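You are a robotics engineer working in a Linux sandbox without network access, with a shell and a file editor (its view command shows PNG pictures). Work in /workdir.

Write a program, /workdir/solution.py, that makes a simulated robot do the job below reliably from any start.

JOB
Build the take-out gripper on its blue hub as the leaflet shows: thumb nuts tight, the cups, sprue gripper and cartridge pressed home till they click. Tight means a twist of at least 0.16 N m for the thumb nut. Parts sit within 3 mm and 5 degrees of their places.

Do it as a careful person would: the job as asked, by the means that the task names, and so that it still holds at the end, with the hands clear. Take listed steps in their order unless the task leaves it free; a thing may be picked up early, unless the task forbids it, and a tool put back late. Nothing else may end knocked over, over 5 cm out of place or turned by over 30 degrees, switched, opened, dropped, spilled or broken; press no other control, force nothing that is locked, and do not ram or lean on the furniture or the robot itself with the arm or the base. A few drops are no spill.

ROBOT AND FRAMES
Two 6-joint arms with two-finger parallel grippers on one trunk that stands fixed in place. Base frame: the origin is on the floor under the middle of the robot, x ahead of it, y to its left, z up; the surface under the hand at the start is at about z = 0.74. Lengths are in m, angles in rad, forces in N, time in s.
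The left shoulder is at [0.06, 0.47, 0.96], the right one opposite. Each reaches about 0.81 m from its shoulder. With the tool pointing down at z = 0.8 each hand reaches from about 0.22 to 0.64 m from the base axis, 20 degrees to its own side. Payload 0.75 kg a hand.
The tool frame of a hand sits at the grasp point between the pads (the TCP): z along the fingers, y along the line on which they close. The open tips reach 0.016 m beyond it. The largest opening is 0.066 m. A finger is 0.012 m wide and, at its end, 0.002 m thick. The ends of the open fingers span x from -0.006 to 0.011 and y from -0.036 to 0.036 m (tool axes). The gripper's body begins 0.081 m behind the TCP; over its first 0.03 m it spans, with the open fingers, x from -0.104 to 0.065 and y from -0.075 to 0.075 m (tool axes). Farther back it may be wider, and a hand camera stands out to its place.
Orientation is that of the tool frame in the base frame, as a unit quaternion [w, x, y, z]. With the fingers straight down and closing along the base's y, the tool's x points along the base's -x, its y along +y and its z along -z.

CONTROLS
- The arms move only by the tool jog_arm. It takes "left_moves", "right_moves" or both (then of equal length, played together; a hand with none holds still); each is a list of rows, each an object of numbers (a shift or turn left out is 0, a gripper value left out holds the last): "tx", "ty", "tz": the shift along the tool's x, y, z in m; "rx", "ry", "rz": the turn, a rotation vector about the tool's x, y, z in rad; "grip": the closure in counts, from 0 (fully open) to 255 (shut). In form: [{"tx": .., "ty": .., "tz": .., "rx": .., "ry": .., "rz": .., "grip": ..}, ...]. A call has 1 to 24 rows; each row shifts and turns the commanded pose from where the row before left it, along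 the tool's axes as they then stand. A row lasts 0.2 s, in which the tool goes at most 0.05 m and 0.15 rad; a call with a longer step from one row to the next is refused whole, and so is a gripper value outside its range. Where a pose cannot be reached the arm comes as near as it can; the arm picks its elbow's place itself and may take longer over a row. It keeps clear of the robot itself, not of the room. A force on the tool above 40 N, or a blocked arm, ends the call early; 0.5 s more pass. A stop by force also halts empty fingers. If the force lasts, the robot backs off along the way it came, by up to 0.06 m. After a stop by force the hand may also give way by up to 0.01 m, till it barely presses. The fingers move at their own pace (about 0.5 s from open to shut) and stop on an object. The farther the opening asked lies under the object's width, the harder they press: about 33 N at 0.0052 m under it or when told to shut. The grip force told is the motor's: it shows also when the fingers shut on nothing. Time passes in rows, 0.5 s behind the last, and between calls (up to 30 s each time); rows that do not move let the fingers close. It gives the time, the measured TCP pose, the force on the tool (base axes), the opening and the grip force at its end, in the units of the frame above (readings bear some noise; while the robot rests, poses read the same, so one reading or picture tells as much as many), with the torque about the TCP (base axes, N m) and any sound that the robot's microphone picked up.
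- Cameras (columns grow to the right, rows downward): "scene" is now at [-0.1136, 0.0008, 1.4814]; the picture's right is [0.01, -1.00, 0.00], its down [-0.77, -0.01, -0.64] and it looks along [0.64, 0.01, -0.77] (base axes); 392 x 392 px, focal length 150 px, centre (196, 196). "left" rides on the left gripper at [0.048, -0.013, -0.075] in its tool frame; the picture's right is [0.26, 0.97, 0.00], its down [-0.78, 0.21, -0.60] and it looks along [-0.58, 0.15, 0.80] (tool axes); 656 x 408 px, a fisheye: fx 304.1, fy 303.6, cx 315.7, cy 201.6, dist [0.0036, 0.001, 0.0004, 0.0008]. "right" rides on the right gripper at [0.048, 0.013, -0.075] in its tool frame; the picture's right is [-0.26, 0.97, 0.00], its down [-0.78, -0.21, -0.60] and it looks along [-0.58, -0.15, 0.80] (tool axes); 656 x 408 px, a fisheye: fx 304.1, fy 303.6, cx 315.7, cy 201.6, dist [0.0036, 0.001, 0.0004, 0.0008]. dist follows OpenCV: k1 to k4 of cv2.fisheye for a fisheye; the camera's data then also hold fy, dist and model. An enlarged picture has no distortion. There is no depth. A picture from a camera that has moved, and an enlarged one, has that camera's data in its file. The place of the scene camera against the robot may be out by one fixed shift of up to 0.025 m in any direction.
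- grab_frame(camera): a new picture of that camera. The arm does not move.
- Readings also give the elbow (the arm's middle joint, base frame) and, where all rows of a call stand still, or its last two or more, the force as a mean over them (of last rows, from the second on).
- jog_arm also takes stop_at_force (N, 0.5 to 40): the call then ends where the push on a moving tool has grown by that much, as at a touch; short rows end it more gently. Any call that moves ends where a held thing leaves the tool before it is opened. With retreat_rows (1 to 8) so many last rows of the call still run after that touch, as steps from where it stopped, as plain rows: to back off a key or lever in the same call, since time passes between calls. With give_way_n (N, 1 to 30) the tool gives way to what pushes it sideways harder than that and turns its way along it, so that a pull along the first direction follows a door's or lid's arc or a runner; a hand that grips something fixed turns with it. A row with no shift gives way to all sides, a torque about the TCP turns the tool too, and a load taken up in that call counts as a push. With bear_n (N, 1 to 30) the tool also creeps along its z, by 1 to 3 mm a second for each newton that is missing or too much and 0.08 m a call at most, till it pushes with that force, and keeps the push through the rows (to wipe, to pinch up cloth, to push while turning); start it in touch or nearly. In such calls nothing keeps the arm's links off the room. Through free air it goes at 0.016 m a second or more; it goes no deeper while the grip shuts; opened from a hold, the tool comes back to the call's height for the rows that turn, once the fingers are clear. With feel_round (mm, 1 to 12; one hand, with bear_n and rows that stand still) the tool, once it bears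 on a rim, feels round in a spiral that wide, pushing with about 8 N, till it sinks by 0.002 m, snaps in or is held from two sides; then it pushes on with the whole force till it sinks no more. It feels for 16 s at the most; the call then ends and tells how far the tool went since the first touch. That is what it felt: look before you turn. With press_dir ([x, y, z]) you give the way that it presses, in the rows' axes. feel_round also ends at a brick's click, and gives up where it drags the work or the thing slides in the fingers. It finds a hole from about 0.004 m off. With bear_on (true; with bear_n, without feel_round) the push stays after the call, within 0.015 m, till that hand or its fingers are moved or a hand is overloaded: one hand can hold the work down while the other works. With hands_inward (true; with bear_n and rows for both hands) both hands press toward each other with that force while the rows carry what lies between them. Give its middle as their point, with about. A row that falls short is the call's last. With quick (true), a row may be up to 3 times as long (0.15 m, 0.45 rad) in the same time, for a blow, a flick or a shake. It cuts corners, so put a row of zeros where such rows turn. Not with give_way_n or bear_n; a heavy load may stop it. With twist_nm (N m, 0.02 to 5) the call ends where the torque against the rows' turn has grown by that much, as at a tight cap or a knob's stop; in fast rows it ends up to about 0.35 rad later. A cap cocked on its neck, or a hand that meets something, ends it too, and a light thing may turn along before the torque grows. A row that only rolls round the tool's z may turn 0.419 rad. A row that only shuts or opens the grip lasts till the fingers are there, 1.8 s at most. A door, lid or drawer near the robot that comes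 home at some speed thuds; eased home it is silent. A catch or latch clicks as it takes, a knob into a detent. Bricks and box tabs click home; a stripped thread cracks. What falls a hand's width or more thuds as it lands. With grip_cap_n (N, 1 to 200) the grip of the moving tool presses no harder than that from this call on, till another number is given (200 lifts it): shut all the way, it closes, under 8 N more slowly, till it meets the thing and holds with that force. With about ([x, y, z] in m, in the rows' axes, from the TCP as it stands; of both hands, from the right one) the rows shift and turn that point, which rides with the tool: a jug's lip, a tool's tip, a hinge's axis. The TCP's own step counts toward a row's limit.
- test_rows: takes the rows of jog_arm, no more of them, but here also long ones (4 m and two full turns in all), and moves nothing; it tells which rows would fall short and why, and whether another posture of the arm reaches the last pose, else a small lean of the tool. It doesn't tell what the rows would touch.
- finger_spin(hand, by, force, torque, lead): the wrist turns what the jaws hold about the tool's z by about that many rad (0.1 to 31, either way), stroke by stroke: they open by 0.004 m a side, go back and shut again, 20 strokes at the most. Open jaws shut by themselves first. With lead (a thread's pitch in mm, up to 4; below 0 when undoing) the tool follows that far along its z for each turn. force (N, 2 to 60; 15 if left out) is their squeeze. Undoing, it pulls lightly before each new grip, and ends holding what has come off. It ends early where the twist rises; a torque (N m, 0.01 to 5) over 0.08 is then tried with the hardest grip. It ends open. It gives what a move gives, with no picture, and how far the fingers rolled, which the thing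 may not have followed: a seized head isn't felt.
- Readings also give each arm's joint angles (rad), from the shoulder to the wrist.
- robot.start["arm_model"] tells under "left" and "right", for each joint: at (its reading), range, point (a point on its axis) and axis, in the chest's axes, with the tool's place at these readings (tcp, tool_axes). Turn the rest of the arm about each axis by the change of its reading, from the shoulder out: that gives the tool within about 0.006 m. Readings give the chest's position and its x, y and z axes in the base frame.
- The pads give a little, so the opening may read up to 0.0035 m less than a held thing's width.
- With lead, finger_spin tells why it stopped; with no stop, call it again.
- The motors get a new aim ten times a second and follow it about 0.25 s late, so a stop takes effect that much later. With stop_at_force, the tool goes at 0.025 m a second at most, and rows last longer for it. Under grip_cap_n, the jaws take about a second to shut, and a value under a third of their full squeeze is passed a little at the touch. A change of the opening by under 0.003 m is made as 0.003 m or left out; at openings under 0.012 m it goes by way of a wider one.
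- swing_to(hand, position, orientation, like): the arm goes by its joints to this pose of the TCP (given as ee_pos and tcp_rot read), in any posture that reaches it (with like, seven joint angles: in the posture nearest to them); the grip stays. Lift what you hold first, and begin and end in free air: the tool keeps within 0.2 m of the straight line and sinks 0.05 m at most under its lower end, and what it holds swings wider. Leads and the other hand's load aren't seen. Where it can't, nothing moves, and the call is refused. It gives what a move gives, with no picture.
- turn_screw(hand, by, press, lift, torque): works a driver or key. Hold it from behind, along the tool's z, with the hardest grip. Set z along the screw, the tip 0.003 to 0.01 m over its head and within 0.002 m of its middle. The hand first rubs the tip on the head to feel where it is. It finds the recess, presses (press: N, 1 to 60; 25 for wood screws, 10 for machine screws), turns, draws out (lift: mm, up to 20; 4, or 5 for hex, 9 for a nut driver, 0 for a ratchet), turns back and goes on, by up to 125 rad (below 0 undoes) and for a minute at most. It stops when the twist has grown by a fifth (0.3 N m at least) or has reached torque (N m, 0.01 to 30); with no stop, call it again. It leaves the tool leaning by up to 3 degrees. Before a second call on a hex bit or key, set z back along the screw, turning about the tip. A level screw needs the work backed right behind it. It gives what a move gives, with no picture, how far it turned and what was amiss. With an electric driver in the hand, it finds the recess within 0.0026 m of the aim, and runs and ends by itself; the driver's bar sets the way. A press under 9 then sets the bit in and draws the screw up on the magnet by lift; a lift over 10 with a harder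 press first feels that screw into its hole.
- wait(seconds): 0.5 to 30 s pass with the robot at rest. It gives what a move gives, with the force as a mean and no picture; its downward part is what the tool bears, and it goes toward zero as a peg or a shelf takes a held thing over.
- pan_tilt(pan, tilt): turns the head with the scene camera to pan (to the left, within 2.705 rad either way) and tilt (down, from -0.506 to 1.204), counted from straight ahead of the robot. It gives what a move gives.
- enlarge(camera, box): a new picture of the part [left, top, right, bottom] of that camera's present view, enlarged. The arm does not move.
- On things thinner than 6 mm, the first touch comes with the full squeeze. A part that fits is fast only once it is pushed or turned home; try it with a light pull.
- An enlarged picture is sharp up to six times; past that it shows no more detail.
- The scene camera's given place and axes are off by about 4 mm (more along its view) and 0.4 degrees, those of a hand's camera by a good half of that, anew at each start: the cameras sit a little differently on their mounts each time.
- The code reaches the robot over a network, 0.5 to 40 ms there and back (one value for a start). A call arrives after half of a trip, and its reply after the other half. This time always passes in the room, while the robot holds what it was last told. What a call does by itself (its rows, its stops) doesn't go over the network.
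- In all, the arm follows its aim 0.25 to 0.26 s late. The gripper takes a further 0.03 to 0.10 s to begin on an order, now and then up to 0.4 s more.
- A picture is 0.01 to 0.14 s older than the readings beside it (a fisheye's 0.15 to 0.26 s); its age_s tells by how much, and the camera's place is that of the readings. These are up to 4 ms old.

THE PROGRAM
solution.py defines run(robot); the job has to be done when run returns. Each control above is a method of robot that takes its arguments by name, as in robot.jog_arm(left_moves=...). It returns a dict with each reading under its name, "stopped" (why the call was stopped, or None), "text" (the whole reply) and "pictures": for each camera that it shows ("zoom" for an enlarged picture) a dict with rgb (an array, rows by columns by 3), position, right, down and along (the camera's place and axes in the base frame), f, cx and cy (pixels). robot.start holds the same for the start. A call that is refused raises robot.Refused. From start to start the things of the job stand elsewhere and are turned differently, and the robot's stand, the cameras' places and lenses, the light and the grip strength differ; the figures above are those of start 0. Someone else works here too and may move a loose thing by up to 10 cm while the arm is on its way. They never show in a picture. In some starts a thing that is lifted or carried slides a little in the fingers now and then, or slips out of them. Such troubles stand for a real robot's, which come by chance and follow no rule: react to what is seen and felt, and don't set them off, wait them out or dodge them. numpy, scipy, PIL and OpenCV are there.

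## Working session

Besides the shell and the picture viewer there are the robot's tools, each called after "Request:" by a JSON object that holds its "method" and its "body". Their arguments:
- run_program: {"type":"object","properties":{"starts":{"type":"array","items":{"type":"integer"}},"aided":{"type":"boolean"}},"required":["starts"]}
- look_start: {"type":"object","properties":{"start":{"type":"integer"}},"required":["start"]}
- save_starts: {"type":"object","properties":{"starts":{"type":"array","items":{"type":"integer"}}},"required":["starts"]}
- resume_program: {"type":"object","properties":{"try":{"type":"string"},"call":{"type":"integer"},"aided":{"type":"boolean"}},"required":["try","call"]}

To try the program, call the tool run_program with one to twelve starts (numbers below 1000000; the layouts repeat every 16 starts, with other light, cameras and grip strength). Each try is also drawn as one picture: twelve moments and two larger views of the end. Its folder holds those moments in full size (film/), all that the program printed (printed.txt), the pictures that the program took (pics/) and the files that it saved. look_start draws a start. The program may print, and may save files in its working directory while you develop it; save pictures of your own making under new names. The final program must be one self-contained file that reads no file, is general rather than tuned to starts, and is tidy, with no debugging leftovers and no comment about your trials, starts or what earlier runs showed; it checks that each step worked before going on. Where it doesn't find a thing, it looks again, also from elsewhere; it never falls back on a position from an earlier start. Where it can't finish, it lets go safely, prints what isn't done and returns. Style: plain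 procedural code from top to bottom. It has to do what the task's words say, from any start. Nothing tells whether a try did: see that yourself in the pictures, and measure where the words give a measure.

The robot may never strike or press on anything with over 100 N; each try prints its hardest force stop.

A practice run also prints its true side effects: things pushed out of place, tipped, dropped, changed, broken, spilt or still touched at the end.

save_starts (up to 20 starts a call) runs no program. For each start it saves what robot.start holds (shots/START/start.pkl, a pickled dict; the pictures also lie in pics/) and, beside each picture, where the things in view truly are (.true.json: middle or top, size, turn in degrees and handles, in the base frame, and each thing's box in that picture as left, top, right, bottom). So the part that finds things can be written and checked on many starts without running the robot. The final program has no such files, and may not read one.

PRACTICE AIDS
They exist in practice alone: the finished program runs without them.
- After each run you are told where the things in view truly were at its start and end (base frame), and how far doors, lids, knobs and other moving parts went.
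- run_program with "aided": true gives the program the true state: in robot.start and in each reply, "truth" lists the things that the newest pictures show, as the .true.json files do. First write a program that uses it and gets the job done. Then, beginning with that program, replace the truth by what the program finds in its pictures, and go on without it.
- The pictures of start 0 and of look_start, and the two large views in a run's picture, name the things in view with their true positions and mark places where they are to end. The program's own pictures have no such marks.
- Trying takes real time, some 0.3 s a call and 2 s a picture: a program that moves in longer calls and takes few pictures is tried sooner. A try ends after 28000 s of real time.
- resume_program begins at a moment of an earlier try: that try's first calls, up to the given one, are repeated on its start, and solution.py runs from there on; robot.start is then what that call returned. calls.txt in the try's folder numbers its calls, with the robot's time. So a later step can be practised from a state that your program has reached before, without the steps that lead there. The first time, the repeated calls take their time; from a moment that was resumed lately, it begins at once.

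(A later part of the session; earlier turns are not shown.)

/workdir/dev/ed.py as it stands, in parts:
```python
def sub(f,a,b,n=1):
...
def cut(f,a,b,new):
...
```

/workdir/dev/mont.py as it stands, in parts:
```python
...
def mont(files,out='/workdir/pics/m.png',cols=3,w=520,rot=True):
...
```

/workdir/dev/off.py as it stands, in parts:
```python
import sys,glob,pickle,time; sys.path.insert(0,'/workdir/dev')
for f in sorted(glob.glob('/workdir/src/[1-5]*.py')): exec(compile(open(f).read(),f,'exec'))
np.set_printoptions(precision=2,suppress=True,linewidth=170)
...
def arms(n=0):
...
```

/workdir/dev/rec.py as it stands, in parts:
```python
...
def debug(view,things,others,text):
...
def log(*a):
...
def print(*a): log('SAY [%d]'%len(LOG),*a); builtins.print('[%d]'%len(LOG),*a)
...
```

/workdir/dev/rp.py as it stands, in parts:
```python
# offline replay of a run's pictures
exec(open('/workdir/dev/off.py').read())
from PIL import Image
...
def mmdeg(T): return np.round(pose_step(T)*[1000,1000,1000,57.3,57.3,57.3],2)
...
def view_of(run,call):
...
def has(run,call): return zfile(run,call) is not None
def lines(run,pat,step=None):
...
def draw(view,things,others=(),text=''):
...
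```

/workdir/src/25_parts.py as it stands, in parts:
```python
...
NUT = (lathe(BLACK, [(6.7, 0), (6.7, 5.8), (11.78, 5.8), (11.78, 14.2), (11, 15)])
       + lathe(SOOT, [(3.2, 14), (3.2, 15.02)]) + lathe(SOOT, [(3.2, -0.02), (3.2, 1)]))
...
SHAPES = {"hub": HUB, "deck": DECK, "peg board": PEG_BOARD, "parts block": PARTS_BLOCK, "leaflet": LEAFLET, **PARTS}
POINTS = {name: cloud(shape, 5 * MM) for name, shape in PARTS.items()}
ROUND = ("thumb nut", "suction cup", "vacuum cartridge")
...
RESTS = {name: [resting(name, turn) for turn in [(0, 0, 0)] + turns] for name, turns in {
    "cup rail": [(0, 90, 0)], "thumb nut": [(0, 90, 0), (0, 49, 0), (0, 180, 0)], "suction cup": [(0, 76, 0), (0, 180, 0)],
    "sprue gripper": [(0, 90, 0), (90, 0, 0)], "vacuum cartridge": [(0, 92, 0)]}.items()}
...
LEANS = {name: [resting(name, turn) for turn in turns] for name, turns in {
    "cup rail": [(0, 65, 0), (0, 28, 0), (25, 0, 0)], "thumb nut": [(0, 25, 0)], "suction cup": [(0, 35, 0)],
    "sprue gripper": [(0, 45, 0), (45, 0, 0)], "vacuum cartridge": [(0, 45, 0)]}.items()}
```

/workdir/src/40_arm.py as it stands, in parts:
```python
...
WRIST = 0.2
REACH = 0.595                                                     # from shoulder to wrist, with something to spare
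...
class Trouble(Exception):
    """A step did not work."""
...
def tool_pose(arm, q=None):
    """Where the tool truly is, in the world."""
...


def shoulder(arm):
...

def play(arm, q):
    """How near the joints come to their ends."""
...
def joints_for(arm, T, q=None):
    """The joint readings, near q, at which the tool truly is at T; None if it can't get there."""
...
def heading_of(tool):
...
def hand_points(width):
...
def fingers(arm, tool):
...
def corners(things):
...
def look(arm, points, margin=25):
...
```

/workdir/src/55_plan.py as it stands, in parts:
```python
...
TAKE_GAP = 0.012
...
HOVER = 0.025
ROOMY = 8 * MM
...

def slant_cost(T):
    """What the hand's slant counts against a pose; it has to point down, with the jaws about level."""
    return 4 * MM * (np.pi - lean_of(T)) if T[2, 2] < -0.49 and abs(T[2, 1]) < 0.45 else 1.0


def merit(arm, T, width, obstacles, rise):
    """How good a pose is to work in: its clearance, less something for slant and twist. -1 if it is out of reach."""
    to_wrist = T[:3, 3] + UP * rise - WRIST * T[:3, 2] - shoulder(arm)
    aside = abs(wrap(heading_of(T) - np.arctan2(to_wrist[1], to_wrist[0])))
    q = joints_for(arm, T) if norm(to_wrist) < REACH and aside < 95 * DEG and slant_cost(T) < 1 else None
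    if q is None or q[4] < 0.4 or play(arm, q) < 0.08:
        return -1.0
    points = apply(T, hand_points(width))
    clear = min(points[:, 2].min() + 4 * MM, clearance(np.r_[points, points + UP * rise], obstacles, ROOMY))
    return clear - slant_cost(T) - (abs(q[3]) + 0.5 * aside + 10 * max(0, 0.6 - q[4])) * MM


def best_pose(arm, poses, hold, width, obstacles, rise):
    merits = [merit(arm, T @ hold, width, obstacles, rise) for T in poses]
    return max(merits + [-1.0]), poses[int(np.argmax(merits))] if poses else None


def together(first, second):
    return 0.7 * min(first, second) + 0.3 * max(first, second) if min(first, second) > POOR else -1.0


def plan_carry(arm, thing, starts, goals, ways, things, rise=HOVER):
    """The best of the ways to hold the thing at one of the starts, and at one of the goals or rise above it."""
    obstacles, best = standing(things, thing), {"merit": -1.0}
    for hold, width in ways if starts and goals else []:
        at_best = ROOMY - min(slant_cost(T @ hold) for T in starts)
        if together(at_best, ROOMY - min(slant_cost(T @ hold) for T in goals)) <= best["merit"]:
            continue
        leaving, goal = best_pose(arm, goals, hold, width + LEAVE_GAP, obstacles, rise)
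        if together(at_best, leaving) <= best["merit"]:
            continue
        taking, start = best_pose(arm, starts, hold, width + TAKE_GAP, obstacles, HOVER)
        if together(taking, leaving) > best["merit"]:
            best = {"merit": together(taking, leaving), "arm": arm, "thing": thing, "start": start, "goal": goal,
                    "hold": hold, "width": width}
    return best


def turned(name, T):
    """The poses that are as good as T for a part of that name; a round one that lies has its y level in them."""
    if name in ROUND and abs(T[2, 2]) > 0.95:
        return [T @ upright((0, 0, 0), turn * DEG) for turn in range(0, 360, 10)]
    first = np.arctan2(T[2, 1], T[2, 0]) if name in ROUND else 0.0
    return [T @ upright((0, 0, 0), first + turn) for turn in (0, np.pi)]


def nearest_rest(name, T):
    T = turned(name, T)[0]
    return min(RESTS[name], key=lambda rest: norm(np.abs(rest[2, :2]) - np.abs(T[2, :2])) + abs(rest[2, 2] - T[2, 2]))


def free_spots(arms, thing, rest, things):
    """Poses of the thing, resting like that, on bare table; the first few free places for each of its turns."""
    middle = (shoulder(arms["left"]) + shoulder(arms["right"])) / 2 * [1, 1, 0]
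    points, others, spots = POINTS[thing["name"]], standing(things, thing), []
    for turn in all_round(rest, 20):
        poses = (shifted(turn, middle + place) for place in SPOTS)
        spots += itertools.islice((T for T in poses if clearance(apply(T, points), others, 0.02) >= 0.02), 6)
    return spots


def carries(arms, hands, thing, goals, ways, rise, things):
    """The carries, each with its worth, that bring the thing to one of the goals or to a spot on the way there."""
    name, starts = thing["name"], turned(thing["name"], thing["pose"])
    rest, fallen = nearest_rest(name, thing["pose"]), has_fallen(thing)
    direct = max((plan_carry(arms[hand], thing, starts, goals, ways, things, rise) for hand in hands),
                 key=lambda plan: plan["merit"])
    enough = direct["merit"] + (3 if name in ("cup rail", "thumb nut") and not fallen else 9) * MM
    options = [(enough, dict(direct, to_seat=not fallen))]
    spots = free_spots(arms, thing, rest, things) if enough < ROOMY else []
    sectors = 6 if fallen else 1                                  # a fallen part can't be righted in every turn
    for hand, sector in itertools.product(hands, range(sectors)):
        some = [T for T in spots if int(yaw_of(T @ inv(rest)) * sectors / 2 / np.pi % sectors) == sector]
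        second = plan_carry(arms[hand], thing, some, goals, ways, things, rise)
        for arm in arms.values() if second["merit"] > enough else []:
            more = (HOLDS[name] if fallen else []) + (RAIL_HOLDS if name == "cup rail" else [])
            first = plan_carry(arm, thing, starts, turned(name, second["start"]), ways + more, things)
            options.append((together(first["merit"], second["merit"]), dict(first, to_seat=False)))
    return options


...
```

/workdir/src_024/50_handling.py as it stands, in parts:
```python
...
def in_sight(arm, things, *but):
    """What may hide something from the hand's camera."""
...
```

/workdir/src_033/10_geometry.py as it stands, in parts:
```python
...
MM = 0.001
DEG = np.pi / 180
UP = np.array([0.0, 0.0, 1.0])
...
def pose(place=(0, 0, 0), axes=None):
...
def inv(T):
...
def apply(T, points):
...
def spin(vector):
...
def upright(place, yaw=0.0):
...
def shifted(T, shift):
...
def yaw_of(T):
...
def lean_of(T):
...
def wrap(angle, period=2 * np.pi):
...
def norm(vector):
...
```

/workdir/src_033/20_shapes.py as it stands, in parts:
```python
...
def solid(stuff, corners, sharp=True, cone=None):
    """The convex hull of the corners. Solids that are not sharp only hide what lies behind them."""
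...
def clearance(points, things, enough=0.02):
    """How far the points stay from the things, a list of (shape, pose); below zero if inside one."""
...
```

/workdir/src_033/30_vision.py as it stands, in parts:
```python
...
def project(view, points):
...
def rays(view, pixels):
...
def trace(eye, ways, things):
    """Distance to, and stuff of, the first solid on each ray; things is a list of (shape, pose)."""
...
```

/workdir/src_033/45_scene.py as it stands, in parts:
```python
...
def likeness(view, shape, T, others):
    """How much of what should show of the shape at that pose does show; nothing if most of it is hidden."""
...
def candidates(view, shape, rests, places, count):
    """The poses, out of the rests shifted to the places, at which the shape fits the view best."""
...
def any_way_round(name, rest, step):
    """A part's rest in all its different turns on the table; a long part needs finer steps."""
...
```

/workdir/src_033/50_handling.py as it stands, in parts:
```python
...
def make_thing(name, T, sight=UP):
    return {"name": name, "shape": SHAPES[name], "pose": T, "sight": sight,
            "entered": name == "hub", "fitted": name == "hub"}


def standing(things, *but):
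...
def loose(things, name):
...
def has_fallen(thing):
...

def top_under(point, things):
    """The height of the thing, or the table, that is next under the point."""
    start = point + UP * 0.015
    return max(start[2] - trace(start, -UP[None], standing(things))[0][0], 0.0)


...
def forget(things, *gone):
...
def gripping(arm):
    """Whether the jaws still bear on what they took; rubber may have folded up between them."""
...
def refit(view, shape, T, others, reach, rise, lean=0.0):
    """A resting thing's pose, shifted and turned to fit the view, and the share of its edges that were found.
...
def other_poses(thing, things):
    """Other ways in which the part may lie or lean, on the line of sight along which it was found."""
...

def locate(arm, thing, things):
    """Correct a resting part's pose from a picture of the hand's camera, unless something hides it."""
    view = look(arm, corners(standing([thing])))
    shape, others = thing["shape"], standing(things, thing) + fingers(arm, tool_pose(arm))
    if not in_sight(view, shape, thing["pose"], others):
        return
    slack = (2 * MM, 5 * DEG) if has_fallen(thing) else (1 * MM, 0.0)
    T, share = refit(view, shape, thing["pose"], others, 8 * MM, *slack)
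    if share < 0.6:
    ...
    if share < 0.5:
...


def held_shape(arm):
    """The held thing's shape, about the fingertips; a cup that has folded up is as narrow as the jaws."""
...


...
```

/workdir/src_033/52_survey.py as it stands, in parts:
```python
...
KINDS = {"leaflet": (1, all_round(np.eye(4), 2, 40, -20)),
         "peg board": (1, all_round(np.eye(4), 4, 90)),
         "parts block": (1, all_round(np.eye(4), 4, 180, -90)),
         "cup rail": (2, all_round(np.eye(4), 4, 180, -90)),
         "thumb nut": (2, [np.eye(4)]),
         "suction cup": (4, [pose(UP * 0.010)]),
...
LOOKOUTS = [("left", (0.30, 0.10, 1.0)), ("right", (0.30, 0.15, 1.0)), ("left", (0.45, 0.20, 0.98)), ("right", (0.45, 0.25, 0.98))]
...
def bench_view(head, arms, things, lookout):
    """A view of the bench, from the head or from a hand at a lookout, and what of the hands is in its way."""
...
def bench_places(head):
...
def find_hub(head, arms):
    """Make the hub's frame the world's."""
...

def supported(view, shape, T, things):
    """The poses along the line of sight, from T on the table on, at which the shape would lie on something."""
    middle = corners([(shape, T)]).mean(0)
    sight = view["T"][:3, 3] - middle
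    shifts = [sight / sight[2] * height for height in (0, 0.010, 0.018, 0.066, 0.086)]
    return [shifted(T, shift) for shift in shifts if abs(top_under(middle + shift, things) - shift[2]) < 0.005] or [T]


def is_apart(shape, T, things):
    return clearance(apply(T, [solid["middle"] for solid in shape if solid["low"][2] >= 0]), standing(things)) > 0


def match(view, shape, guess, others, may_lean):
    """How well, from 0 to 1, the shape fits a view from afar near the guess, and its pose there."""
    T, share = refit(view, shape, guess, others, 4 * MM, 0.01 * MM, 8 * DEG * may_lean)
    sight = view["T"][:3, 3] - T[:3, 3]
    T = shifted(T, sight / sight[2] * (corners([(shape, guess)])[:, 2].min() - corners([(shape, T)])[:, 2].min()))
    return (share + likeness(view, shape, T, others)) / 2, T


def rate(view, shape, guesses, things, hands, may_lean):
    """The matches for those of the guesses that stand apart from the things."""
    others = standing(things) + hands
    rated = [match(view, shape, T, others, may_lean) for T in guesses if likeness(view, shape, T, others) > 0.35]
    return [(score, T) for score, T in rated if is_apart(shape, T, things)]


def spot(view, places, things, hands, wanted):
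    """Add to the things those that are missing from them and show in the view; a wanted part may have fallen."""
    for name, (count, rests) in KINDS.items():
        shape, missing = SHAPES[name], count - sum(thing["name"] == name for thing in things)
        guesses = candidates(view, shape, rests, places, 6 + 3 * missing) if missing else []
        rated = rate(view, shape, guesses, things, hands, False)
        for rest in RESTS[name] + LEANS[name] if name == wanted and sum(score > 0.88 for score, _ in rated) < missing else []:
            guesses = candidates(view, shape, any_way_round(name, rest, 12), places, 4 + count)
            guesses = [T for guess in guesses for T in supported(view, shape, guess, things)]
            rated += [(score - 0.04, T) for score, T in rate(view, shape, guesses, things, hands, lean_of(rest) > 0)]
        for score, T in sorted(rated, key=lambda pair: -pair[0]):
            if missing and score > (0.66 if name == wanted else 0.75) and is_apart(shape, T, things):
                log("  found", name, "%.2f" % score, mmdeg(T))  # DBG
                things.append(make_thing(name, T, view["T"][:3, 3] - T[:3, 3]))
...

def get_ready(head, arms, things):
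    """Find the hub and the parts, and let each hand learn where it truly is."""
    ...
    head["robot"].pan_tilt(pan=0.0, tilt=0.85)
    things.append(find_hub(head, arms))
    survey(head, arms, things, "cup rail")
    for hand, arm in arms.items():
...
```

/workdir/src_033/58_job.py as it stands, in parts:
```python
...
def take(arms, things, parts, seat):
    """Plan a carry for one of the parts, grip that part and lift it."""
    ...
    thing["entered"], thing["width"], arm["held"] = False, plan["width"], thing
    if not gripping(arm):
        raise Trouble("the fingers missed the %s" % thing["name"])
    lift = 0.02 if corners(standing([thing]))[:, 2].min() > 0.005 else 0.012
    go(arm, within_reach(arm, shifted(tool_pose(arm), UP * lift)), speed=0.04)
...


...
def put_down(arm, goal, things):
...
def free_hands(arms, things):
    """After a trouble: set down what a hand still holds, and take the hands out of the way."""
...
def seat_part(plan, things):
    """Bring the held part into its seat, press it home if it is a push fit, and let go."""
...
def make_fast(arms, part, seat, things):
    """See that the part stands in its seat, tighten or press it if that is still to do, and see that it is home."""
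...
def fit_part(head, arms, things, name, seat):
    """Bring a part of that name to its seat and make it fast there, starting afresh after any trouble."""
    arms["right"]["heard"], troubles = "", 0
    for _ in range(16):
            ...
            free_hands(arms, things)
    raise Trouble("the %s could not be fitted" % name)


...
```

```bash
cd /workdir && cat > /tmp/e2.py <<'E'
import sys; sys.path.insert(0,'/workdir/dev')
from ed import *
S='/workdir/src/'
H=S+'50_handling.py'
sub(H,'''    return {"name": name, "shape": SHAPES[name], "pose": T, "sight": sight,
            "entered": name == "hub", "fitted": name == "hub"}''','''    fixed = name in ("hub", "deck")
    return {"name": name, "shape": SHAPES[name], "pose": T, "sight": sight, "entered": fixed, "fitted": fixed}''')
sub(H,'''def top_under(point, things):''','''def turned(name, T):
    """The poses that are as good as T for a part of that name; a round one that lies has its y level in them."""
    if name in ROUND and abs(T[2, 2]) > 0.95:
        return [T @ upright((0, 0, 0), turn * DEG) for turn in range(0, 360, 10)]
    first = np.arctan2(T[2, 1], T[2, 0]) if name in ROUND else 0.0
    return [T @ upright((0, 0, 0), first + turn) for turn in (0, np.pi)]


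def nearest_rest(name, T):
    T = turned(name, T)[0]
    return min(RESTS[name], key=lambda rest: norm(np.abs(rest[2, :2]) - np.abs(T[2, :2])) + abs(rest[2, 2] - T[2, 2]))


def settled(name, T):
    """T, tipped about the part's middle into its nearest rest."""
    level, up = turned(name, T)[0], nearest_rest(name, T)[2, :3]
    axis = np.cross(level[:3, :3] @ np.r_[np.copysign(up[:2], level[2, :2]), up[2]], UP)
    middle = apply(T, POINTS[name]).mean(0)
    return pose(middle, spin(axis / np.sinc(np.arcsin(min(norm(axis), 1)) / np.pi))) @ pose(-middle) @ T


def bottom(shape, T):
    return corners([(shape, T)])[:, 2].min()


def top_under(point, things):''')
cut(H,'''def locate(arm, thing, things):''','''def held_shape(arm):''','''def rated_fit(view, shape, guess, others, *slack):
    """A refit's worth, which is less where it had to leave the guess's height, its share and its pose."""
    T, share = refit(view, shape, guess, others, *slack)
    return share - 40 * max(0, abs(bottom(shape, T) - bottom(shape, guess)) - 2 * MM), share, T


def best_fit(view, thing, things, others):
    """The share and the pose of the best fit for a resting part; if in doubt, all the ways it may lie are tried."""
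    name, shape = thing["name"], thing["shape"]
    slack = (2 * MM, 5 * DEG) if has_fallen(thing) else (1 * MM, 0.0)
    worth, share, T = rated_fit(view, shape, thing["pose"], others, 8 * MM, *slack)
    for guess in other_poses(thing, things) if worth < (0.76 if name == "thumb nut" else 0.6) else []:
        near, found = refit(view, shape, guess, others, 12 * MM, 2 * MM, 8 * DEG)
        if found > 0.2:
            near = shifted(near, UP * (bottom(shape, guess) - bottom(shape, near)) * 0)
            rival = rated_fit(view, shape, near, others, 0, 4 * MM, 8 * DEG)
            rival = (rival[1] - 40 * max(0, abs(bottom(shape, rival[2]) - bottom(shape, guess)) - 2 * MM),) + rival[1:]
            worth, share, T = rival if rival[0] > max(worth, 0.6) else (worth, share, T)
    if lean_of(T) > 0.5 * DEG:
        _, flat_share, flat = rated_fit(view, shape, settled(name, T), others, 0, 2 * MM)
        share, T = (flat_share, flat) if flat_share > share - 0.06 else (share, T)
    return share, T


def locate(arm, thing, things):
    """Correct a resting part's pose from a picture of the hand's camera, unless something hides it."""
    view = look(arm, corners(standing([thing])))
    others = standing(things, thing) + fingers(arm, tool_pose(arm))
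    if not in_sight(view, thing["shape"], thing["pose"], others):
        return
    share, T = best_fit(view, thing, things, others)
    debug(view, [(thing["shape"], T)], others, "locate %s %.2f %s lean %.0f" % (thing["name"], share, mmdeg(inv(thing["pose"]) @ T), lean_of(T) / DEG))  # DBG
    if share < 0.5:
        forget(things, thing)
        raise Trouble("the %s is not where it was" % thing["name"])
    thing["pose"] = T


''')
P=S+'55_plan.py'
cut(P,'def turned(name, T):','def free_spots(','')
E
python3 /tmp/e2.py; cat > dev/t67.py <<'E'
# nut close-ups: start from an upright guess on the line of sight and see what best_fit makes of it
exec(open('/workdir/dev/rp.py').read())
from multiprocessing import Pool
cases=[('033_start64',409,0),('033_start64',413,0),('033_start64',493,180),('033_start64',497,180),('033_start64',507,180),('033_start64',513,180),('033_start64',531,180),('033_start64',537,180),('033_start64',541,180),('033_start64',594,180),('033_start64',598,180),('033_start65',192,180),('033_start65',196,180),('033_start66',568,90),('033_start66',573,90),('033_start66',577,90),('033_start69',666,180),('033_start69',671,180),('033_start69',676,180),('033_start69',680,180)]
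for d in sorted(glob.glob('/workdir/runs/031_start*')):
    run=os.path.basename(d); cases+=[(run,c,0) for c,l in lines(run,'locate thumb nut 0.[5-9]')]
def one(case):
    run,c,lean=case
    if not has(run,c): return None
    v=view_of(run,c); g=v['colours'][...,2]; 
    arm={'width':v['width']}; F=fingers(arm,v['tool'])
    # the dark blob nearest the middle
    m=(cv2.GaussianBlur(g,(0,0),3)<-0.65).astype(np.uint8); n,lab,st,ce=cv2.connectedComponentsWithStats(m)
    ok=[i for i in range(1,n) if st[i,4]>3000 and st[i,0]>0 and st[i,1]>0 and st[i,0]+st[i,2]<g.shape[1] and st[i,1]+st[i,3]<g.shape[0]]
    if not ok: return None
    i=min(ok,key=lambda i:norm(ce[i]-np.array(g.shape[::-1])/2)); w=rays(v,[ce[i]])[0]; e=v['T'][:3,3]; mid=e+w*(0.009-e[2])/w[2]
    t=make_thing('thumb nut',pose(mid*[1,1,0]),np.array([-0.6,0.1,0.74])); t0=time.time()
    w0,s0,T0=rated_fit(v,NUT,t['pose'],F,8*MM,MM)
    w1,s1,T1=rated_fit(v,NUT,shifted(RESTS['thumb nut'][3],mid*[1,1,0]),F,8*MM,MM)
    s,T=best_fit(v,t,[t],F)
    return '%s %d true %d | up %.2f %.2f z%.1f | down %.2f %.2f z%.1f | best %.2f lean %.0f z%.1f %.0fs %s'%(run[-2:],c,lean,w0,s0,bottom(NUT,T0)*1000,w1,s1,bottom(NUT,T1)*1000,s,lean_of(T)/DEG,bottom(NUT,T)*1000,time.time()-t0,'' if abs(lean_of(T)/DEG-lean)<3 else 'WRONG')
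with Pool(4) as p:
    for r in p.map(one,cases):
        if r: print(r)
E
nproc; time python3 dev/t67.py
```

```text
2
64 409 true 0 | up 0.88 0.88 z0.2 | down 0.58 0.71 z4.6 | best 0.88 lean 0 z0.2 0s 
64 413 true 0 | up 0.84 0.84 z-0.0 | down 0.58 0.72 z4.6 | best 0.84 lean 0 z-0.0 1s 
64 493 true 180 | up 0.50 0.66 z-5.9 | down 0.78 0.78 z-1.3 | best 0.79 lean 180 z-1.3 9s 
64 497 true 180 | up 0.42 0.59 z-6.2 | down 0.67 0.67 z-1.7 | best 0.68 lean 180 z-1.7 12s 
64 507 true 180 | up 0.65 0.74 z-4.5 | down 0.74 0.74 z-0.3 | best 0.74 lean 180 z-0.2 10s 
64 513 true 180 | up 0.59 0.69 z-4.6 | down 0.54 0.54 z-0.3 | best 0.76 lean 166 z-3.9 13s WRONG
64 531 true 180 | up 0.63 0.76 z-5.2 | down 0.62 0.62 z-0.7 | best 0.76 lean 0 z-5.2 11s WRONG
64 537 true 180 | up 0.62 0.72 z-4.7 | down 0.65 0.65 z-1.1 | best 0.90 lean 177 z-1.2 14s WRONG
64 541 true 180 | up 0.60 0.76 z-6.0 | down 0.60 0.60 z-0.6 | best 0.76 lean 0 z-6.0 19s WRONG
64 594 true 180 | up 0.62 0.79 z-6.3 | down 0.88 0.88 z-1.4 | best 0.89 lean 180 z-1.5 10s 
64 598 true 180 | up 0.49 0.67 z-6.4 | down 0.76 0.76 z-1.4 | best 0.75 lean 180 z-1.4 14s 
65 192 true 180 | up 0.62 0.77 z-5.7 | down 0.71 0.71 z-0.6 | best 0.71 lean 180 z-0.6 5s 
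65 196 true 180 | up 0.51 0.68 z-6.3 | down 0.71 0.71 z-1.0 | best 0.71 lean 180 z-1.0 13s 
66 568 true 90 | up 0.31 0.32 z2.4 | down 0.26 0.26 z-0.7 | best 0.78 lean 90 z2.3 9s 
66 573 true 90 | up 0.31 0.34 z2.7 | down 0.17 0.17 z-0.4 | best 0.81 lean 90 z2.6 10s 
66 577 true 90 | up 0.26 0.26 z1.6 | down 0.24 0.24 z-1.0 | best 0.91 lean 90 z0.6 12s 
69 666 true 180 | up 0.60 0.74 z-5.5 | down 0.88 0.88 z-0.7 | best 0.88 lean 180 z-0.7 7s 
69 671 true 180 | up 0.68 0.82 z-5.4 | down 0.89 0.89 z-0.5 | best 0.88 lean 180 z-0.4 12s 
69 676 true 180 | up 0.55 0.66 z-4.8 | down 0.76 0.76 z0.6 | best 0.75 lean 180 z0.6 11s 
69 680 true 180 | up 0.42 0.55 z-5.3 | down 0.72 0.72 z-0.6 | best 0.71 lean 180 z-0.6 17s 
46 291 true 0 | up 0.82 0.82 z1.1 | down 0.56 0.69 z4.6 | best 0.82 lean 0 z1.1 0s 
46 295 true 0 | up 0.82 0.82 z0.6 | down 0.55 0.72 z5.3 | best 0.82 lean 0 z0.6 0s 
46 627 true 0 | up 0.80 0.80 z-0.6 | down 0.56 0.66 z3.6 | best 0.80 lean 0 z-0.6 0s 
46 631 true 0 | up 0.82 0.82 z-1.4 | down 0.63 0.72 z3.4 | best 0.82 lean 0 z-1.4 0s 
46 668 true 0 | up 0.76 0.76 z1.1 | down 0.43 0.59 z5.2 | best 0.77 lean 0 z1.2 7s 
46 672 true 0 | up 0.81 0.81 z0.8 | down 0.56 0.72 z5.2 | best 0.81 lean 0 z0.8 1s 
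47 265 true 0 | up 0.84 0.84 z0.0 | down 0.62 0.75 z4.5 | best 0.84 lean 0 z0.0 0s 
47 269 true 0 | up 0.85 0.85 z0.7 | down 0.59 0.75 z5.2 | best 0.85 lean 0 z0.7 0s 
47 589 true 0 | up 0.80 0.80 z-0.4 | down 0.56 0.67 z3.9 | best 0.80 lean 0 z-0.4 1s 
47 593 true 0 | up 0.81 0.81 z-1.2 | down 0.58 0.68 z3.7 | best 0.81 lean 0 z-1.2 1s 
47 633 true 0 | up 0.90 0.90 z1.1 | down 0.54 0.72 z5.5 | best 0.90 lean 0 z1.1 1s 
47 652 true 0 | up 0.88 0.88 z1.1 | down 0.57 0.73 z5.2 | best 0.88 lean 0 z1.1 1s 
47 668 true 0 | up 0.84 0.84 z0.5 | down 0.56 0.71 z4.9 | best 0.84 lean 0 z0.5 1s 
47 686 true 0 | up 0.91 0.91 z1.1 | down 0.53 0.70 z5.4 | best 0.91 lean 0 z1.1 1s 
47 690 true 0 | up 0.88 0.88 z0.6 | down 0.61 0.78 z5.3 | best 0.88 lean 0 z0.6 1s 
48 301 true 0 | up 0.78 0.78 z0.6 | down 0.50 0.64 z4.6 | best 0.78 lean 0 z0.6 0s 
48 305 true 0 | up 0.79 0.79 z0.1 | down 0.48 0.62 z4.7 | best 0.79 lean 0 z0.1 1s 
48 341 true 0 | up 0.80 0.80 z0.6 | down 0.52 0.59 z2.9 | best 0.80 lean 0 z0.6 0s 
48 360 true 0 | up 0.83 0.83 z-0.2 | down 0.54 0.66 z4.3 | best 0.83 lean 0 z-0.2 0s 
48 364 true 0 | up 0.81 0.81 z-0.2 | down 0.52 0.65 z4.6 | best 0.81 lean 0 z-0.2 0s 
48 404 true 0 | up 0.85 0.85 z-1.1 | down 0.66 0.73 z3.0 | best 0.85 lean 0 z-1.1 0s 
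48 408 true 0 | up 0.86 0.86 z-1.5 | down 0.66 0.75 z3.4 | best 0.86 lean 0 z-1.5 0s 
48 708 true 0 | up 0.81 0.81 z-0.0 | down 0.31 0.31 z-1.7 | best 0.81 lean 0 z-0.0 0s 
48 712 true 0 | up 0.73 0.73 z0.2 | down 0.45 0.59 z4.7 | best 0.75 lean 0 z0.2 16s 
48 752 true 0 | up 0.79 0.79 z0.1 | down 0.52 0.61 z3.4 | best 0.79 lean 0 z0.1 0s 
48 756 true 0 | up 0.78 0.78 z-0.9 | down 0.63 0.73 z3.5 | best 0.78 lean 0 z-0.9 0s 
49 261 true 0 | up 0.84 0.84 z0.3 | down 0.53 0.68 z5.0 | best 0.84 lean 0 z0.3 0s 
49 265 true 0 | up 0.86 0.86 z-0.1 | down 0.56 0.70 z4.5 | best 0.86 lean 0 z-0.1 0s 
49 305 true 0 | up 0.85 0.85 z0.7 | down 0.59 0.73 z4.5 | best 0.85 lean 0 z0.7 0s 
49 309 true 0 | up 0.83 0.83 z0.6 | down 0.58 0.74 z5.1 | best 0.83 lean 0 z0.6 0s 
49 640 true 0 | up 0.83 0.83 z0.7 | down 0.61 0.75 z4.8 | best 0.83 lean 0 z0.7 1s 
49 644 true 0 | up 0.90 0.90 z0.2 | down 0.64 0.78 z4.8 | best 0.90 lean 0 z0.2 1s 
49 684 true 0 | up 0.83 0.83 z0.6 | down 0.47 0.62 z4.8 | best 0.83 lean 0 z0.6 1s 
49 707 true 0 | up 0.82 0.82 z0.2 | down 0.47 0.61 z4.7 | best 0.82 lean 0 z0.2 0s 
49 711 true 0 | up 0.77 0.77 z0.3 | down 0.60 0.73 z4.4 | best 0.77 lean 0 z0.3 0s 
50 292 true 0 | up 0.84 0.84 z-0.5 | down 0.60 0.72 z4.1 | best 0.84 lean 0 z-0.5 0s 
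50 296 true 0 | up 0.88 0.88 z-0.6 | down 0.62 0.72 z3.7 | best 0.88 lean 0 z-0.6 0s 
50 625 true 0 | up 0.82 0.82 z-0.1 | down 0.56 0.69 z4.2 | best 0.82 lean 0 z-0.1 0s 
50 629 true 0 | up 0.81 0.81 z-1.0 | down 0.61 0.72 z3.8 | best 0.81 lean 0 z-1.0 1s 
50 666 true 0 | up 0.80 0.80 z-0.1 | down 0.57 0.66 z3.5 | best 0.80 lean 0 z-0.1 1s 
50 670 true 0 | up 0.79 0.79 z-0.9 | down 0.65 0.76 z3.9 | best 0.79 lean 0 z-0.9 1s 
51 310 true 0 | up 0.83 0.83 z-0.2 | down 0.60 0.72 z4.1 | best 0.83 lean 0 z-0.2 0s 
51 314 true 0 | up 0.87 0.87 z-0.1 | down 0.60 0.73 z4.4 | best 0.87 lean 0 z-0.1 0s 
51 648 true 0 | up 0.83 0.83 z0.4 | down 0.50 0.65 z4.9 | best 0.83 lean 0 z0.4 0s 
51 652 true 0 | up 0.81 0.81 z0.5 | down 0.46 0.62 z5.3 | best 0.81 lean 0 z0.5 0s 
51 690 true 0 | up 0.89 0.89 z0.4 | down 0.62 0.76 z4.8 | best 0.89 lean 0 z0.4 1s 
51 694 true 0 | up 0.79 0.79 z-0.2 | down 0.68 0.80 z4.1 | best 0.79 lean 0 z-0.2 0s 
52 299 true 0 | up 0.82 0.82 z1.3 | down 0.49 0.66 z5.5 | best 0.82 lean 0 z1.3 0s 
52 303 true 0 | up 0.82 0.82 z0.6 | down 0.56 0.73 z5.3 | best 0.82 lean 0 z0.6 0s 
52 349 true 0 | up 0.80 0.81 z2.2 | down 0.52 0.70 z5.7 | best 0.81 lean 0 z2.2 0s 
52 353 true 0 | up 0.83 0.83 z1.3 | down 0.54 0.74 z6.1 | best 0.83 lean 0 z1.3 0s 
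52 709 true 0 | up 0.83 0.83 z0.8 | down 0.54 0.71 z5.4 | best 0.83 lean 0 z0.8 0s 
52 713 true 0 | up 0.86 0.86 z0.6 | down 0.54 0.70 z5.2 | best 0.86 lean 0 z0.6 0s 
52 749 true 0 | up 0.89 0.89 z2.0 | down 0.41 0.62 z6.5 | best 0.89 lean 0 z2.0 0s 
52 770 true 0 | up 0.85 0.86 z2.1 | down 0.38 0.60 z6.7 | best 0.86 lean 0 z2.1 0s 
52 774 true 0 | up 0.87 0.87 z1.6 | down 0.53 0.73 z6.4 | best 0.87 lean 0 z1.6 0s 
53 292 true 0 | up 0.79 0.79 z-0.1 | down 0.61 0.73 z4.4 | best 0.79 lean 0 z-0.1 0s 
53 296 true 0 | up 0.85 0.85 z0.3 | down 0.56 0.71 z4.9 | best 0.85 lean 0 z0.3 0s 
53 624 true 0 | up 0.85 0.85 z0.2 | down 0.55 0.67 z4.0 | best 0.85 lean 0 z0.2 0s 
53 628 true 0 | up 0.84 0.84 z0.2 | down 0.51 0.63 z4.1 | best 0.84 lean 0 z0.2 0s 
53 664 true 0 | up 0.76 0.76 z0.7 | down 0.48 0.63 z5.0 | best 0.76 lean 0 z0.7 0s 
53 668 true 0 | up 0.81 0.81 z0.4 | down 0.59 0.73 z4.6 | best 0.81 lean 0 z0.4 0s 
58 323 true 0 | up 0.77 0.78 z2.1 | down 0.56 0.74 z5.7 | best 0.78 lean 0 z2.1 0s 
58 327 true 0 | up 0.86 0.86 z1.5 | down 0.54 0.74 z6.2 | best 0.86 lean 0 z1.5 0s 
58 641 true 0 | up 0.86 0.86 z-0.1 | down 0.66 0.77 z4.0 | best 0.86 lean 0 z-0.1 0s 
58 664 true 0 | up 0.84 0.84 z-0.2 | down 0.60 0.69 z3.6 | best 0.84 lean 0 z-0.2 0s 
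58 668 true 0 | up 0.82 0.82 z-0.3 | down 0.54 0.66 z4.1 | best 0.82 lean 0 z-0.3 0s 
58 713 true 0 | up 0.83 0.83 z1.9 | down 0.38 0.58 z6.1 | best 0.83 lean 0 z1.9 0s 
58 717 true 0 | up 0.81 0.81 z1.4 | down 0.57 0.76 z5.9 | best 0.81 lean 0 z1.4 0s 
59 290 true 0 | up 0.88 0.88 z0.3 | down 0.60 0.75 z4.9 | best 0.88 lean 0 z0.3 0s 
59 294 true 0 | up 0.89 0.89 z0.2 | down 0.61 0.77 z5.0 | best 0.89 lean 0 z0.2 0s 
59 615 true 0 | up 0.83 0.83 z0.5 | down 0.51 0.65 z4.8 | best 0.83 lean 0 z0.5 0s 
59 619 true 0 | up 0.85 0.85 z-0.1 | down 0.60 0.73 z4.5 | best 0.85 lean 0 z-0.1 0s 
59 655 true 0 | up 0.82 0.82 z0.3 | down 0.50 0.64 z4.6 | best 0.82 lean 0 z0.3 0s 
59 659 true 0 | up 0.80 0.80 z0.3 | down 0.60 0.74 z4.7 | best 0.80 lean 0 z0.3 0s 
real	1m13.368s
user	2m19.034s
sys	0m0.974s
```

```bash
cd /workdir && cat > /tmp/e3.py <<'E'
import sys; sys.path.insert(0,'/workdir/dev')
from ed import *
S='/workdir/src/'
H=S+'50_handling.py'
cut(H,'def rated_fit(','def locate(','''def rated_fit(view, thing, guess, others, *slacks):
    """The worth and the pose after a refit for each slack. A nut on its head fits as upright too, but at a wrong height."""
    T, shape = guess, thing["shape"]
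    for slack in slacks:
        T, share = refit(view, shape, T, others, *slack)
        if share < 0.2:
            break
    off = abs(bottom(shape, T) - bottom(shape, guess)) if thing["name"] == "thumb nut" else 0
    return share - np.clip(0.1 * (off / MM - 2), 0, 0.3), T


def best_fit(view, thing, things, others):
    """The worth and the pose of the best fit for a resting part; if in doubt, all the ways it may lie are tried."""
    slack = (8 * MM, 2 * MM, 5 * DEG) if has_fallen(thing) else (8 * MM, 1 * MM)
    worth, T = rated_fit(view, thing, thing["pose"], others, slack)
    for guess in other_poses(thing, things) if worth < (0.74 if thing["name"] == "thumb nut" else 0.6) else []:
        rival = rated_fit(view, thing, guess, others, (12 * MM, 2 * MM, 8 * DEG), (0, 4 * MM, 8 * DEG))
        worth, T = rival if rival[0] > max(worth, 0.58) else (worth, T)
    if lean_of(T) > 0.5 * DEG:
        flat = rated_fit(view, thing, settled(thing["name"], T), others, (0, 2 * MM))
        worth, T = flat if flat[0] > worth - 0.06 else (worth, T)
    return worth, T


''')
sub(H,'''    share, T = best_fit(view, thing, things, others)
''','''    worth, T = best_fit(view, thing, things, others)
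''')
sub(H,'''(thing["name"], share, mmdeg(inv(thing["pose"]) @ T), lean_of(T) / DEG))  # DBG
    if share < 0.5:''','''(thing["name"], worth, mmdeg(inv(thing["pose"]) @ T), lean_of(T) / DEG))  # DBG
    if worth < 0.5:''')
V=S+'52_survey.py'
cut(V,'def supported(','def get_ready(','''def supported(view, shape, T, things):
    """The poses along the line of sight, from T on the table on, at which the shape would lie on a flat top."""
    middle = corners([(shape, T)]).mean(0)
    sight = view["T"][:3, 3] - middle
    shifts = [sight / sight[2] * height for height in (0, 0.010, 0.019, 0.066, 0.086)]
    return [shifted(T, shift) for shift in shifts if abs(top_under(middle + shift, things) - shift[2]) < 0.003] or [T]


def is_new(view, name, T, things):
    """Whether a find stands apart from the known things, and is not one of them seen over again."""
    twins = standing([thing for thing in things if thing["name"] == name])
    if twins and np.isfinite(trace(view["T"][:3, 3], rays(view, project(view, apply(T, POINTS[name]))), twins)[0]).mean() > 0.6:
        return False
    return clearance(apply(T, [solid["middle"] for solid in SHAPES[name] if solid["low"][2] >= 0]), standing(things)) > 0


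def match(view, shape, guess, others, may_lean):
    """How well, from 0 to 1, the shape fits a view from afar near the guess, and its pose there."""
    T, share = refit(view, shape, guess, others, 4 * MM, 0.01 * MM, 8 * DEG * may_lean)
    sight = view["T"][:3, 3] - T[:3, 3]
    T = shifted(T, sight / sight[2] * (bottom(shape, guess) - bottom(shape, T)))
    return (share + likeness(view, shape, T, others)) / 2, T


def rate(view, name, guesses, things, hands, may_lean):
    """The matches for those of the guesses that are new things."""
    shape, others = SHAPES[name], standing(things) + hands
    rated = [match(view, shape, T, others, may_lean) for T in guesses if likeness(view, shape, T, others) > 0.35]
    return [(score, T) for score, T in rated if is_new(view, name, T, things)]


def discount(rated, let_downs):
    """A match counts less for each earlier find at its place that came to nothing."""
    return [(score - 0.07 * sum(norm((T - other)[:3, 3]) < 0.015 for other in let_downs), T) for score, T in rated]


def spot(view, places, things, hands, wanted, let_downs):
    """Add to the things those that are missing from them and show in the view; a wanted part may have fallen."""
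    for name, (count, rests) in KINDS.items():
        shape, missing = SHAPES[name], count - sum(thing["name"] == name for thing in things)
        guesses = candidates(view, shape, rests, places, 6 + 3 * missing) if missing else []
        rated = discount(rate(view, name, guesses, things, hands, False), let_downs)
        for rest in RESTS[name] + LEANS[name] if name == wanted and sum(score > 0.88 for score, _ in rated) < missing else []:
            guesses = candidates(view, shape, any_way_round(name, rest, 12), places, 4 + count)
            guesses = [T for guess in guesses for T in supported(view, shape, guess, things)]
            fallen = discount(rate(view, name, guesses, things, hands, lean_of(rest) > 0), let_downs)
            rated += [(score - 0.04, T) for score, T in fallen]
        for score, T in sorted(rated, key=lambda pair: -pair[0]):
            if missing and score > (0.66 if name == wanted else 0.75) and is_new(view, name, T, things):
                log("  found", name, "%.2f" % score, mmdeg(T))  # DBG
                things.append(make_thing(name, T, view["T"][:3, 3] - T[:3, 3]))
                missing -= 1


def survey(head, arms, things, wanted, let_downs=()):
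    """Bring the things up to date, and look from elsewhere too till a loose part of the wanted name is among them."""
    for lookout in [None] + LOOKOUTS:
        view, hands = bench_view(head, arms, things, lookout)
        for thing in [thing for thing in things if lookout is None and not thing["entered"]]:
            score, thing["pose"] = match(view, thing["shape"], thing["pose"], standing(things, thing) + hands, has_fallen(thing))
            if score < (0.7 if has_fallen(thing) else 0.8):
                log("  lost", thing["name"], "%.2f" % score, mmdeg(thing["pose"]))  # DBG
                forget(things, thing)
        spot(view, bench_places(head), things, hands, wanted, let_downs)
        debug(view, standing(things), hands, "survey %d" % len(things))  # DBG
        if loose(things, wanted):
            return
    raise Trouble("no loose %s was found" % wanted)


''')
sub(V,'''    things.append(find_hub(head, arms))
''','''    things += [find_hub(head, arms), make_thing("deck", arms["right"]["base"])]
''')
P=S+'55_plan.py'
cut(P,'def slant_cost(T):','def together(','''def slant_cost(T):
    """What the hand's slant counts against a pose; it has to point down, with the jaws about level."""
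    return 4 * MM * (np.pi - lean_of(T)) if T[2, 2] < -0.49 and abs(T[2, 1]) < 0.45 else 1.0


def merit(arm, T, width, obstacles, rise, spare=0.0):
    """How good a pose is to work in: its clearance, less something for slant and twist.

    It is -1 if the pose is out of reach, or within a spare angle of that."""
    to_wrist = T[:3, 3] + UP * rise - WRIST * T[:3, 2] - shoulder(arm)
    aside = abs(wrap(heading_of(T) - np.arctan2(to_wrist[1], to_wrist[0])))
    near = norm(to_wrist) < REACH - 0.1 * spare and aside < 95 * DEG - spare and lean_of(T) > 119 * DEG + spare
    q = joints_for(arm, T) if near and slant_cost(T) < 1 else None
    if q is None or q[4] < 0.4 + spare or play(arm, q) < 0.08 + spare:
        return -1.0
    points = apply(T, hand_points(width))
    clear = min(points[:, 2].min() + 4 * MM, clearance(np.r_[points, points + UP * rise], obstacles, ROOMY))
    return clear - slant_cost(T) - (abs(q[3]) + 0.5 * aside + 10 * max(0, 0.6 - q[4])) * MM


def best_pose(arm, poses, hold, width, obstacles, rise, spare=0.0):
    merits = [merit(arm, T @ hold, width, obstacles, rise, spare) for T in poses]
    return max(merits + [-1.0]), poses[int(np.argmax(merits))] if poses else None


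''')
sub(P,'def plan_carry(arm, thing, starts, goals, ways, things, rise=HOVER):','def plan_carry(arm, thing, starts, goals, ways, things, rise=HOVER, spare=0.0):')
sub(P,'width + TAKE_GAP, obstacles, HOVER)','width + TAKE_GAP, obstacles, HOVER, spare)')
sub(P,'second = plan_carry(arms[hand], thing, some, goals, ways, things, rise)','second = plan_carry(arms[hand], thing, some, goals, ways, things, rise, 4 * DEG)')
sub(P,'''        some = [T for T in spots if int(yaw_of(T @ inv(rest)) * sectors / 2 / np.pi % sectors) == sector]
''','''        some = [T for T in spots if int(yaw_of(T @ inv(rest)) * sectors / 2 / np.pi % sectors) == sector
                and norm((T - thing["pose"])[:3, 3]) > 0.015]
''')
J=S+'58_job.py'
sub(J,'''    if not gripping(arm):
        raise Trouble("the fingers missed the %s" % thing["name"])''','''    if not gripping(arm):
        forget(things, thing)
        raise Trouble("the fingers missed the %s" % thing["name"])''')
cut(J,'''    arms["right"]["heard"], troubles = "", 0''','''    raise Trouble("the %s could not be fitted" % name)''','''    arms["right"]["heard"], let_downs = "", []
    for _ in range(16):
        parts = []
        try:
            survey(head, arms, things, name, let_downs)
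            parts = loose(things, name)
            for part in parts:
                if norm((part["pose"] - seat)[:2, 3]) < 4 * MM and not has_fallen(part):
                    return make_fast(arms, part, seat, things)
            plan = take(arms, things, parts, seat)
            if plan["to_seat"]:
                seat_part(plan, things)
                return make_fast(arms, plan["thing"], seat, things)
            put_down(plan["arm"], plan["goal"], things)
        except (Trouble, head["robot"].Refused) as trouble:
            print("Trying again: %s." % trouble)
            let_downs += [part["pose"] for part in parts if not any(part is thing for thing in things)]
            free_hands(arms, things)
''')
E
python3 /tmp/e3.py; sed -i 's/w0,s0,T0=rated_fit.*/w0,T0=rated_fit(v,t,t["pose"],F,(8*MM,MM)); s0=w0/; s/w1,s1,T1=rated_fit.*/w1,T1=w0,T0; s1=0/' dev/t67.py; sed -i 's/Pool(4)/Pool(2)/' dev/t67.py; python3 dev/t67.py | grep -E "WRONG|true (180|90)|[0-9][0-9]s" | sed 's/| down.*| best/| best/'
```

```text
64 493 true 180 | up 0.36 0.36 z-5.9 | best 0.79 lean 180 z-1.3 5s 
64 497 true 180 | up 0.29 0.29 z-6.2 | best 0.68 lean 180 z-1.7 7s 
64 507 true 180 | up 0.50 0.50 z-4.5 | best 0.74 lean 180 z-0.2 5s 
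64 513 true 180 | up 0.43 0.43 z-4.6 | best 0.64 lean 166 z-3.9 5s WRONG
64 531 true 180 | up 0.46 0.46 z-5.2 | best 0.46 lean 0 z-5.2 5s WRONG
64 537 true 180 | up 0.46 0.46 z-4.7 | best 0.90 lean 177 z-1.2 5s WRONG
64 541 true 180 | up 0.46 0.46 z-6.0 | best 0.46 lean 0 z-6.0 8s WRONG
64 594 true 180 | up 0.49 0.49 z-6.3 | best 0.89 lean 180 z-1.5 6s 
64 598 true 180 | up 0.37 0.37 z-6.4 | best 0.75 lean 180 z-1.4 8s 
65 192 true 180 | up 0.47 0.47 z-5.7 | best 0.71 lean 180 z-0.6 6s 
65 196 true 180 | up 0.38 0.38 z-6.3 | best 0.71 lean 180 z-1.0 7s 
66 568 true 90 | up 0.28 0.28 z2.4 | best 0.78 lean 90 z2.3 5s 
66 573 true 90 | up 0.27 0.27 z2.7 | best 0.81 lean 90 z2.6 5s 
66 577 true 90 | up 0.26 0.26 z1.6 | best 0.91 lean 90 z0.6 7s 
69 666 true 180 | up 0.44 0.44 z-5.5 | best 0.88 lean 180 z-0.7 5s 
69 671 true 180 | up 0.52 0.52 z-5.4 | best 0.88 lean 180 z-0.4 5s 
69 676 true 180 | up 0.38 0.38 z-4.8 | best 0.75 lean 180 z0.6 5s 
69 680 true 180 | up 0.25 0.25 z-5.3 | best 0.71 lean 180 z-0.6 8s 
```

```bash
cd /workdir && cat > dev/t68.py <<'E'
exec(open('/workdir/dev/t67.py').read().split('def one')[0])
ims=[]
for run,c in [('033_start64',k) for k in (497,513,531,541,598)]+[('033_start69',680),('033_start66',573),('033_start66',577)]:
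    v=view_of(run,c); g=v['colours'][...,2]; F=fingers({'width':v['width']},v['tool'])
    m=(cv2.GaussianBlur(g,(0,0),3)<-0.65).astype(np.uint8); n,lab,st,ce=cv2.connectedComponentsWithStats(m)
    ok=[i for i in range(1,n) if st[i,4]>3000 and st[i,0]>0 and st[i,1]>0 and st[i,0]+st[i,2]<g.shape[1] and st[i,1]+st[i,3]<g.shape[0]]
    i=min(ok,key=lambda i:norm(ce[i]-np.array(g.shape[::-1])/2)); w=rays(v,[ce[i]])[0]; e=v['T'][:3,3]; mid=e+w*(0.007-e[2])/w[2]
    t=make_thing('thumb nut',pose(mid*[1,1,0]),np.array([-0.6,0.1,0.74]))
    if '66' in run: s,T=best_fit(v,t,[t],F)
    else: s,T=rated_fit(v,t,shifted(RESTS['thumb nut'][3],mid*[1,1,0]),F,(8*MM,MM))
    ims.append(draw(v,[(NUT,T)],F,'%d %.2f'%(c,s))[100:560,100:560])
mont(ims,'/tmp/a.png',4,400)
E
python3 dev/t68.py
```

```text
(no output)
```

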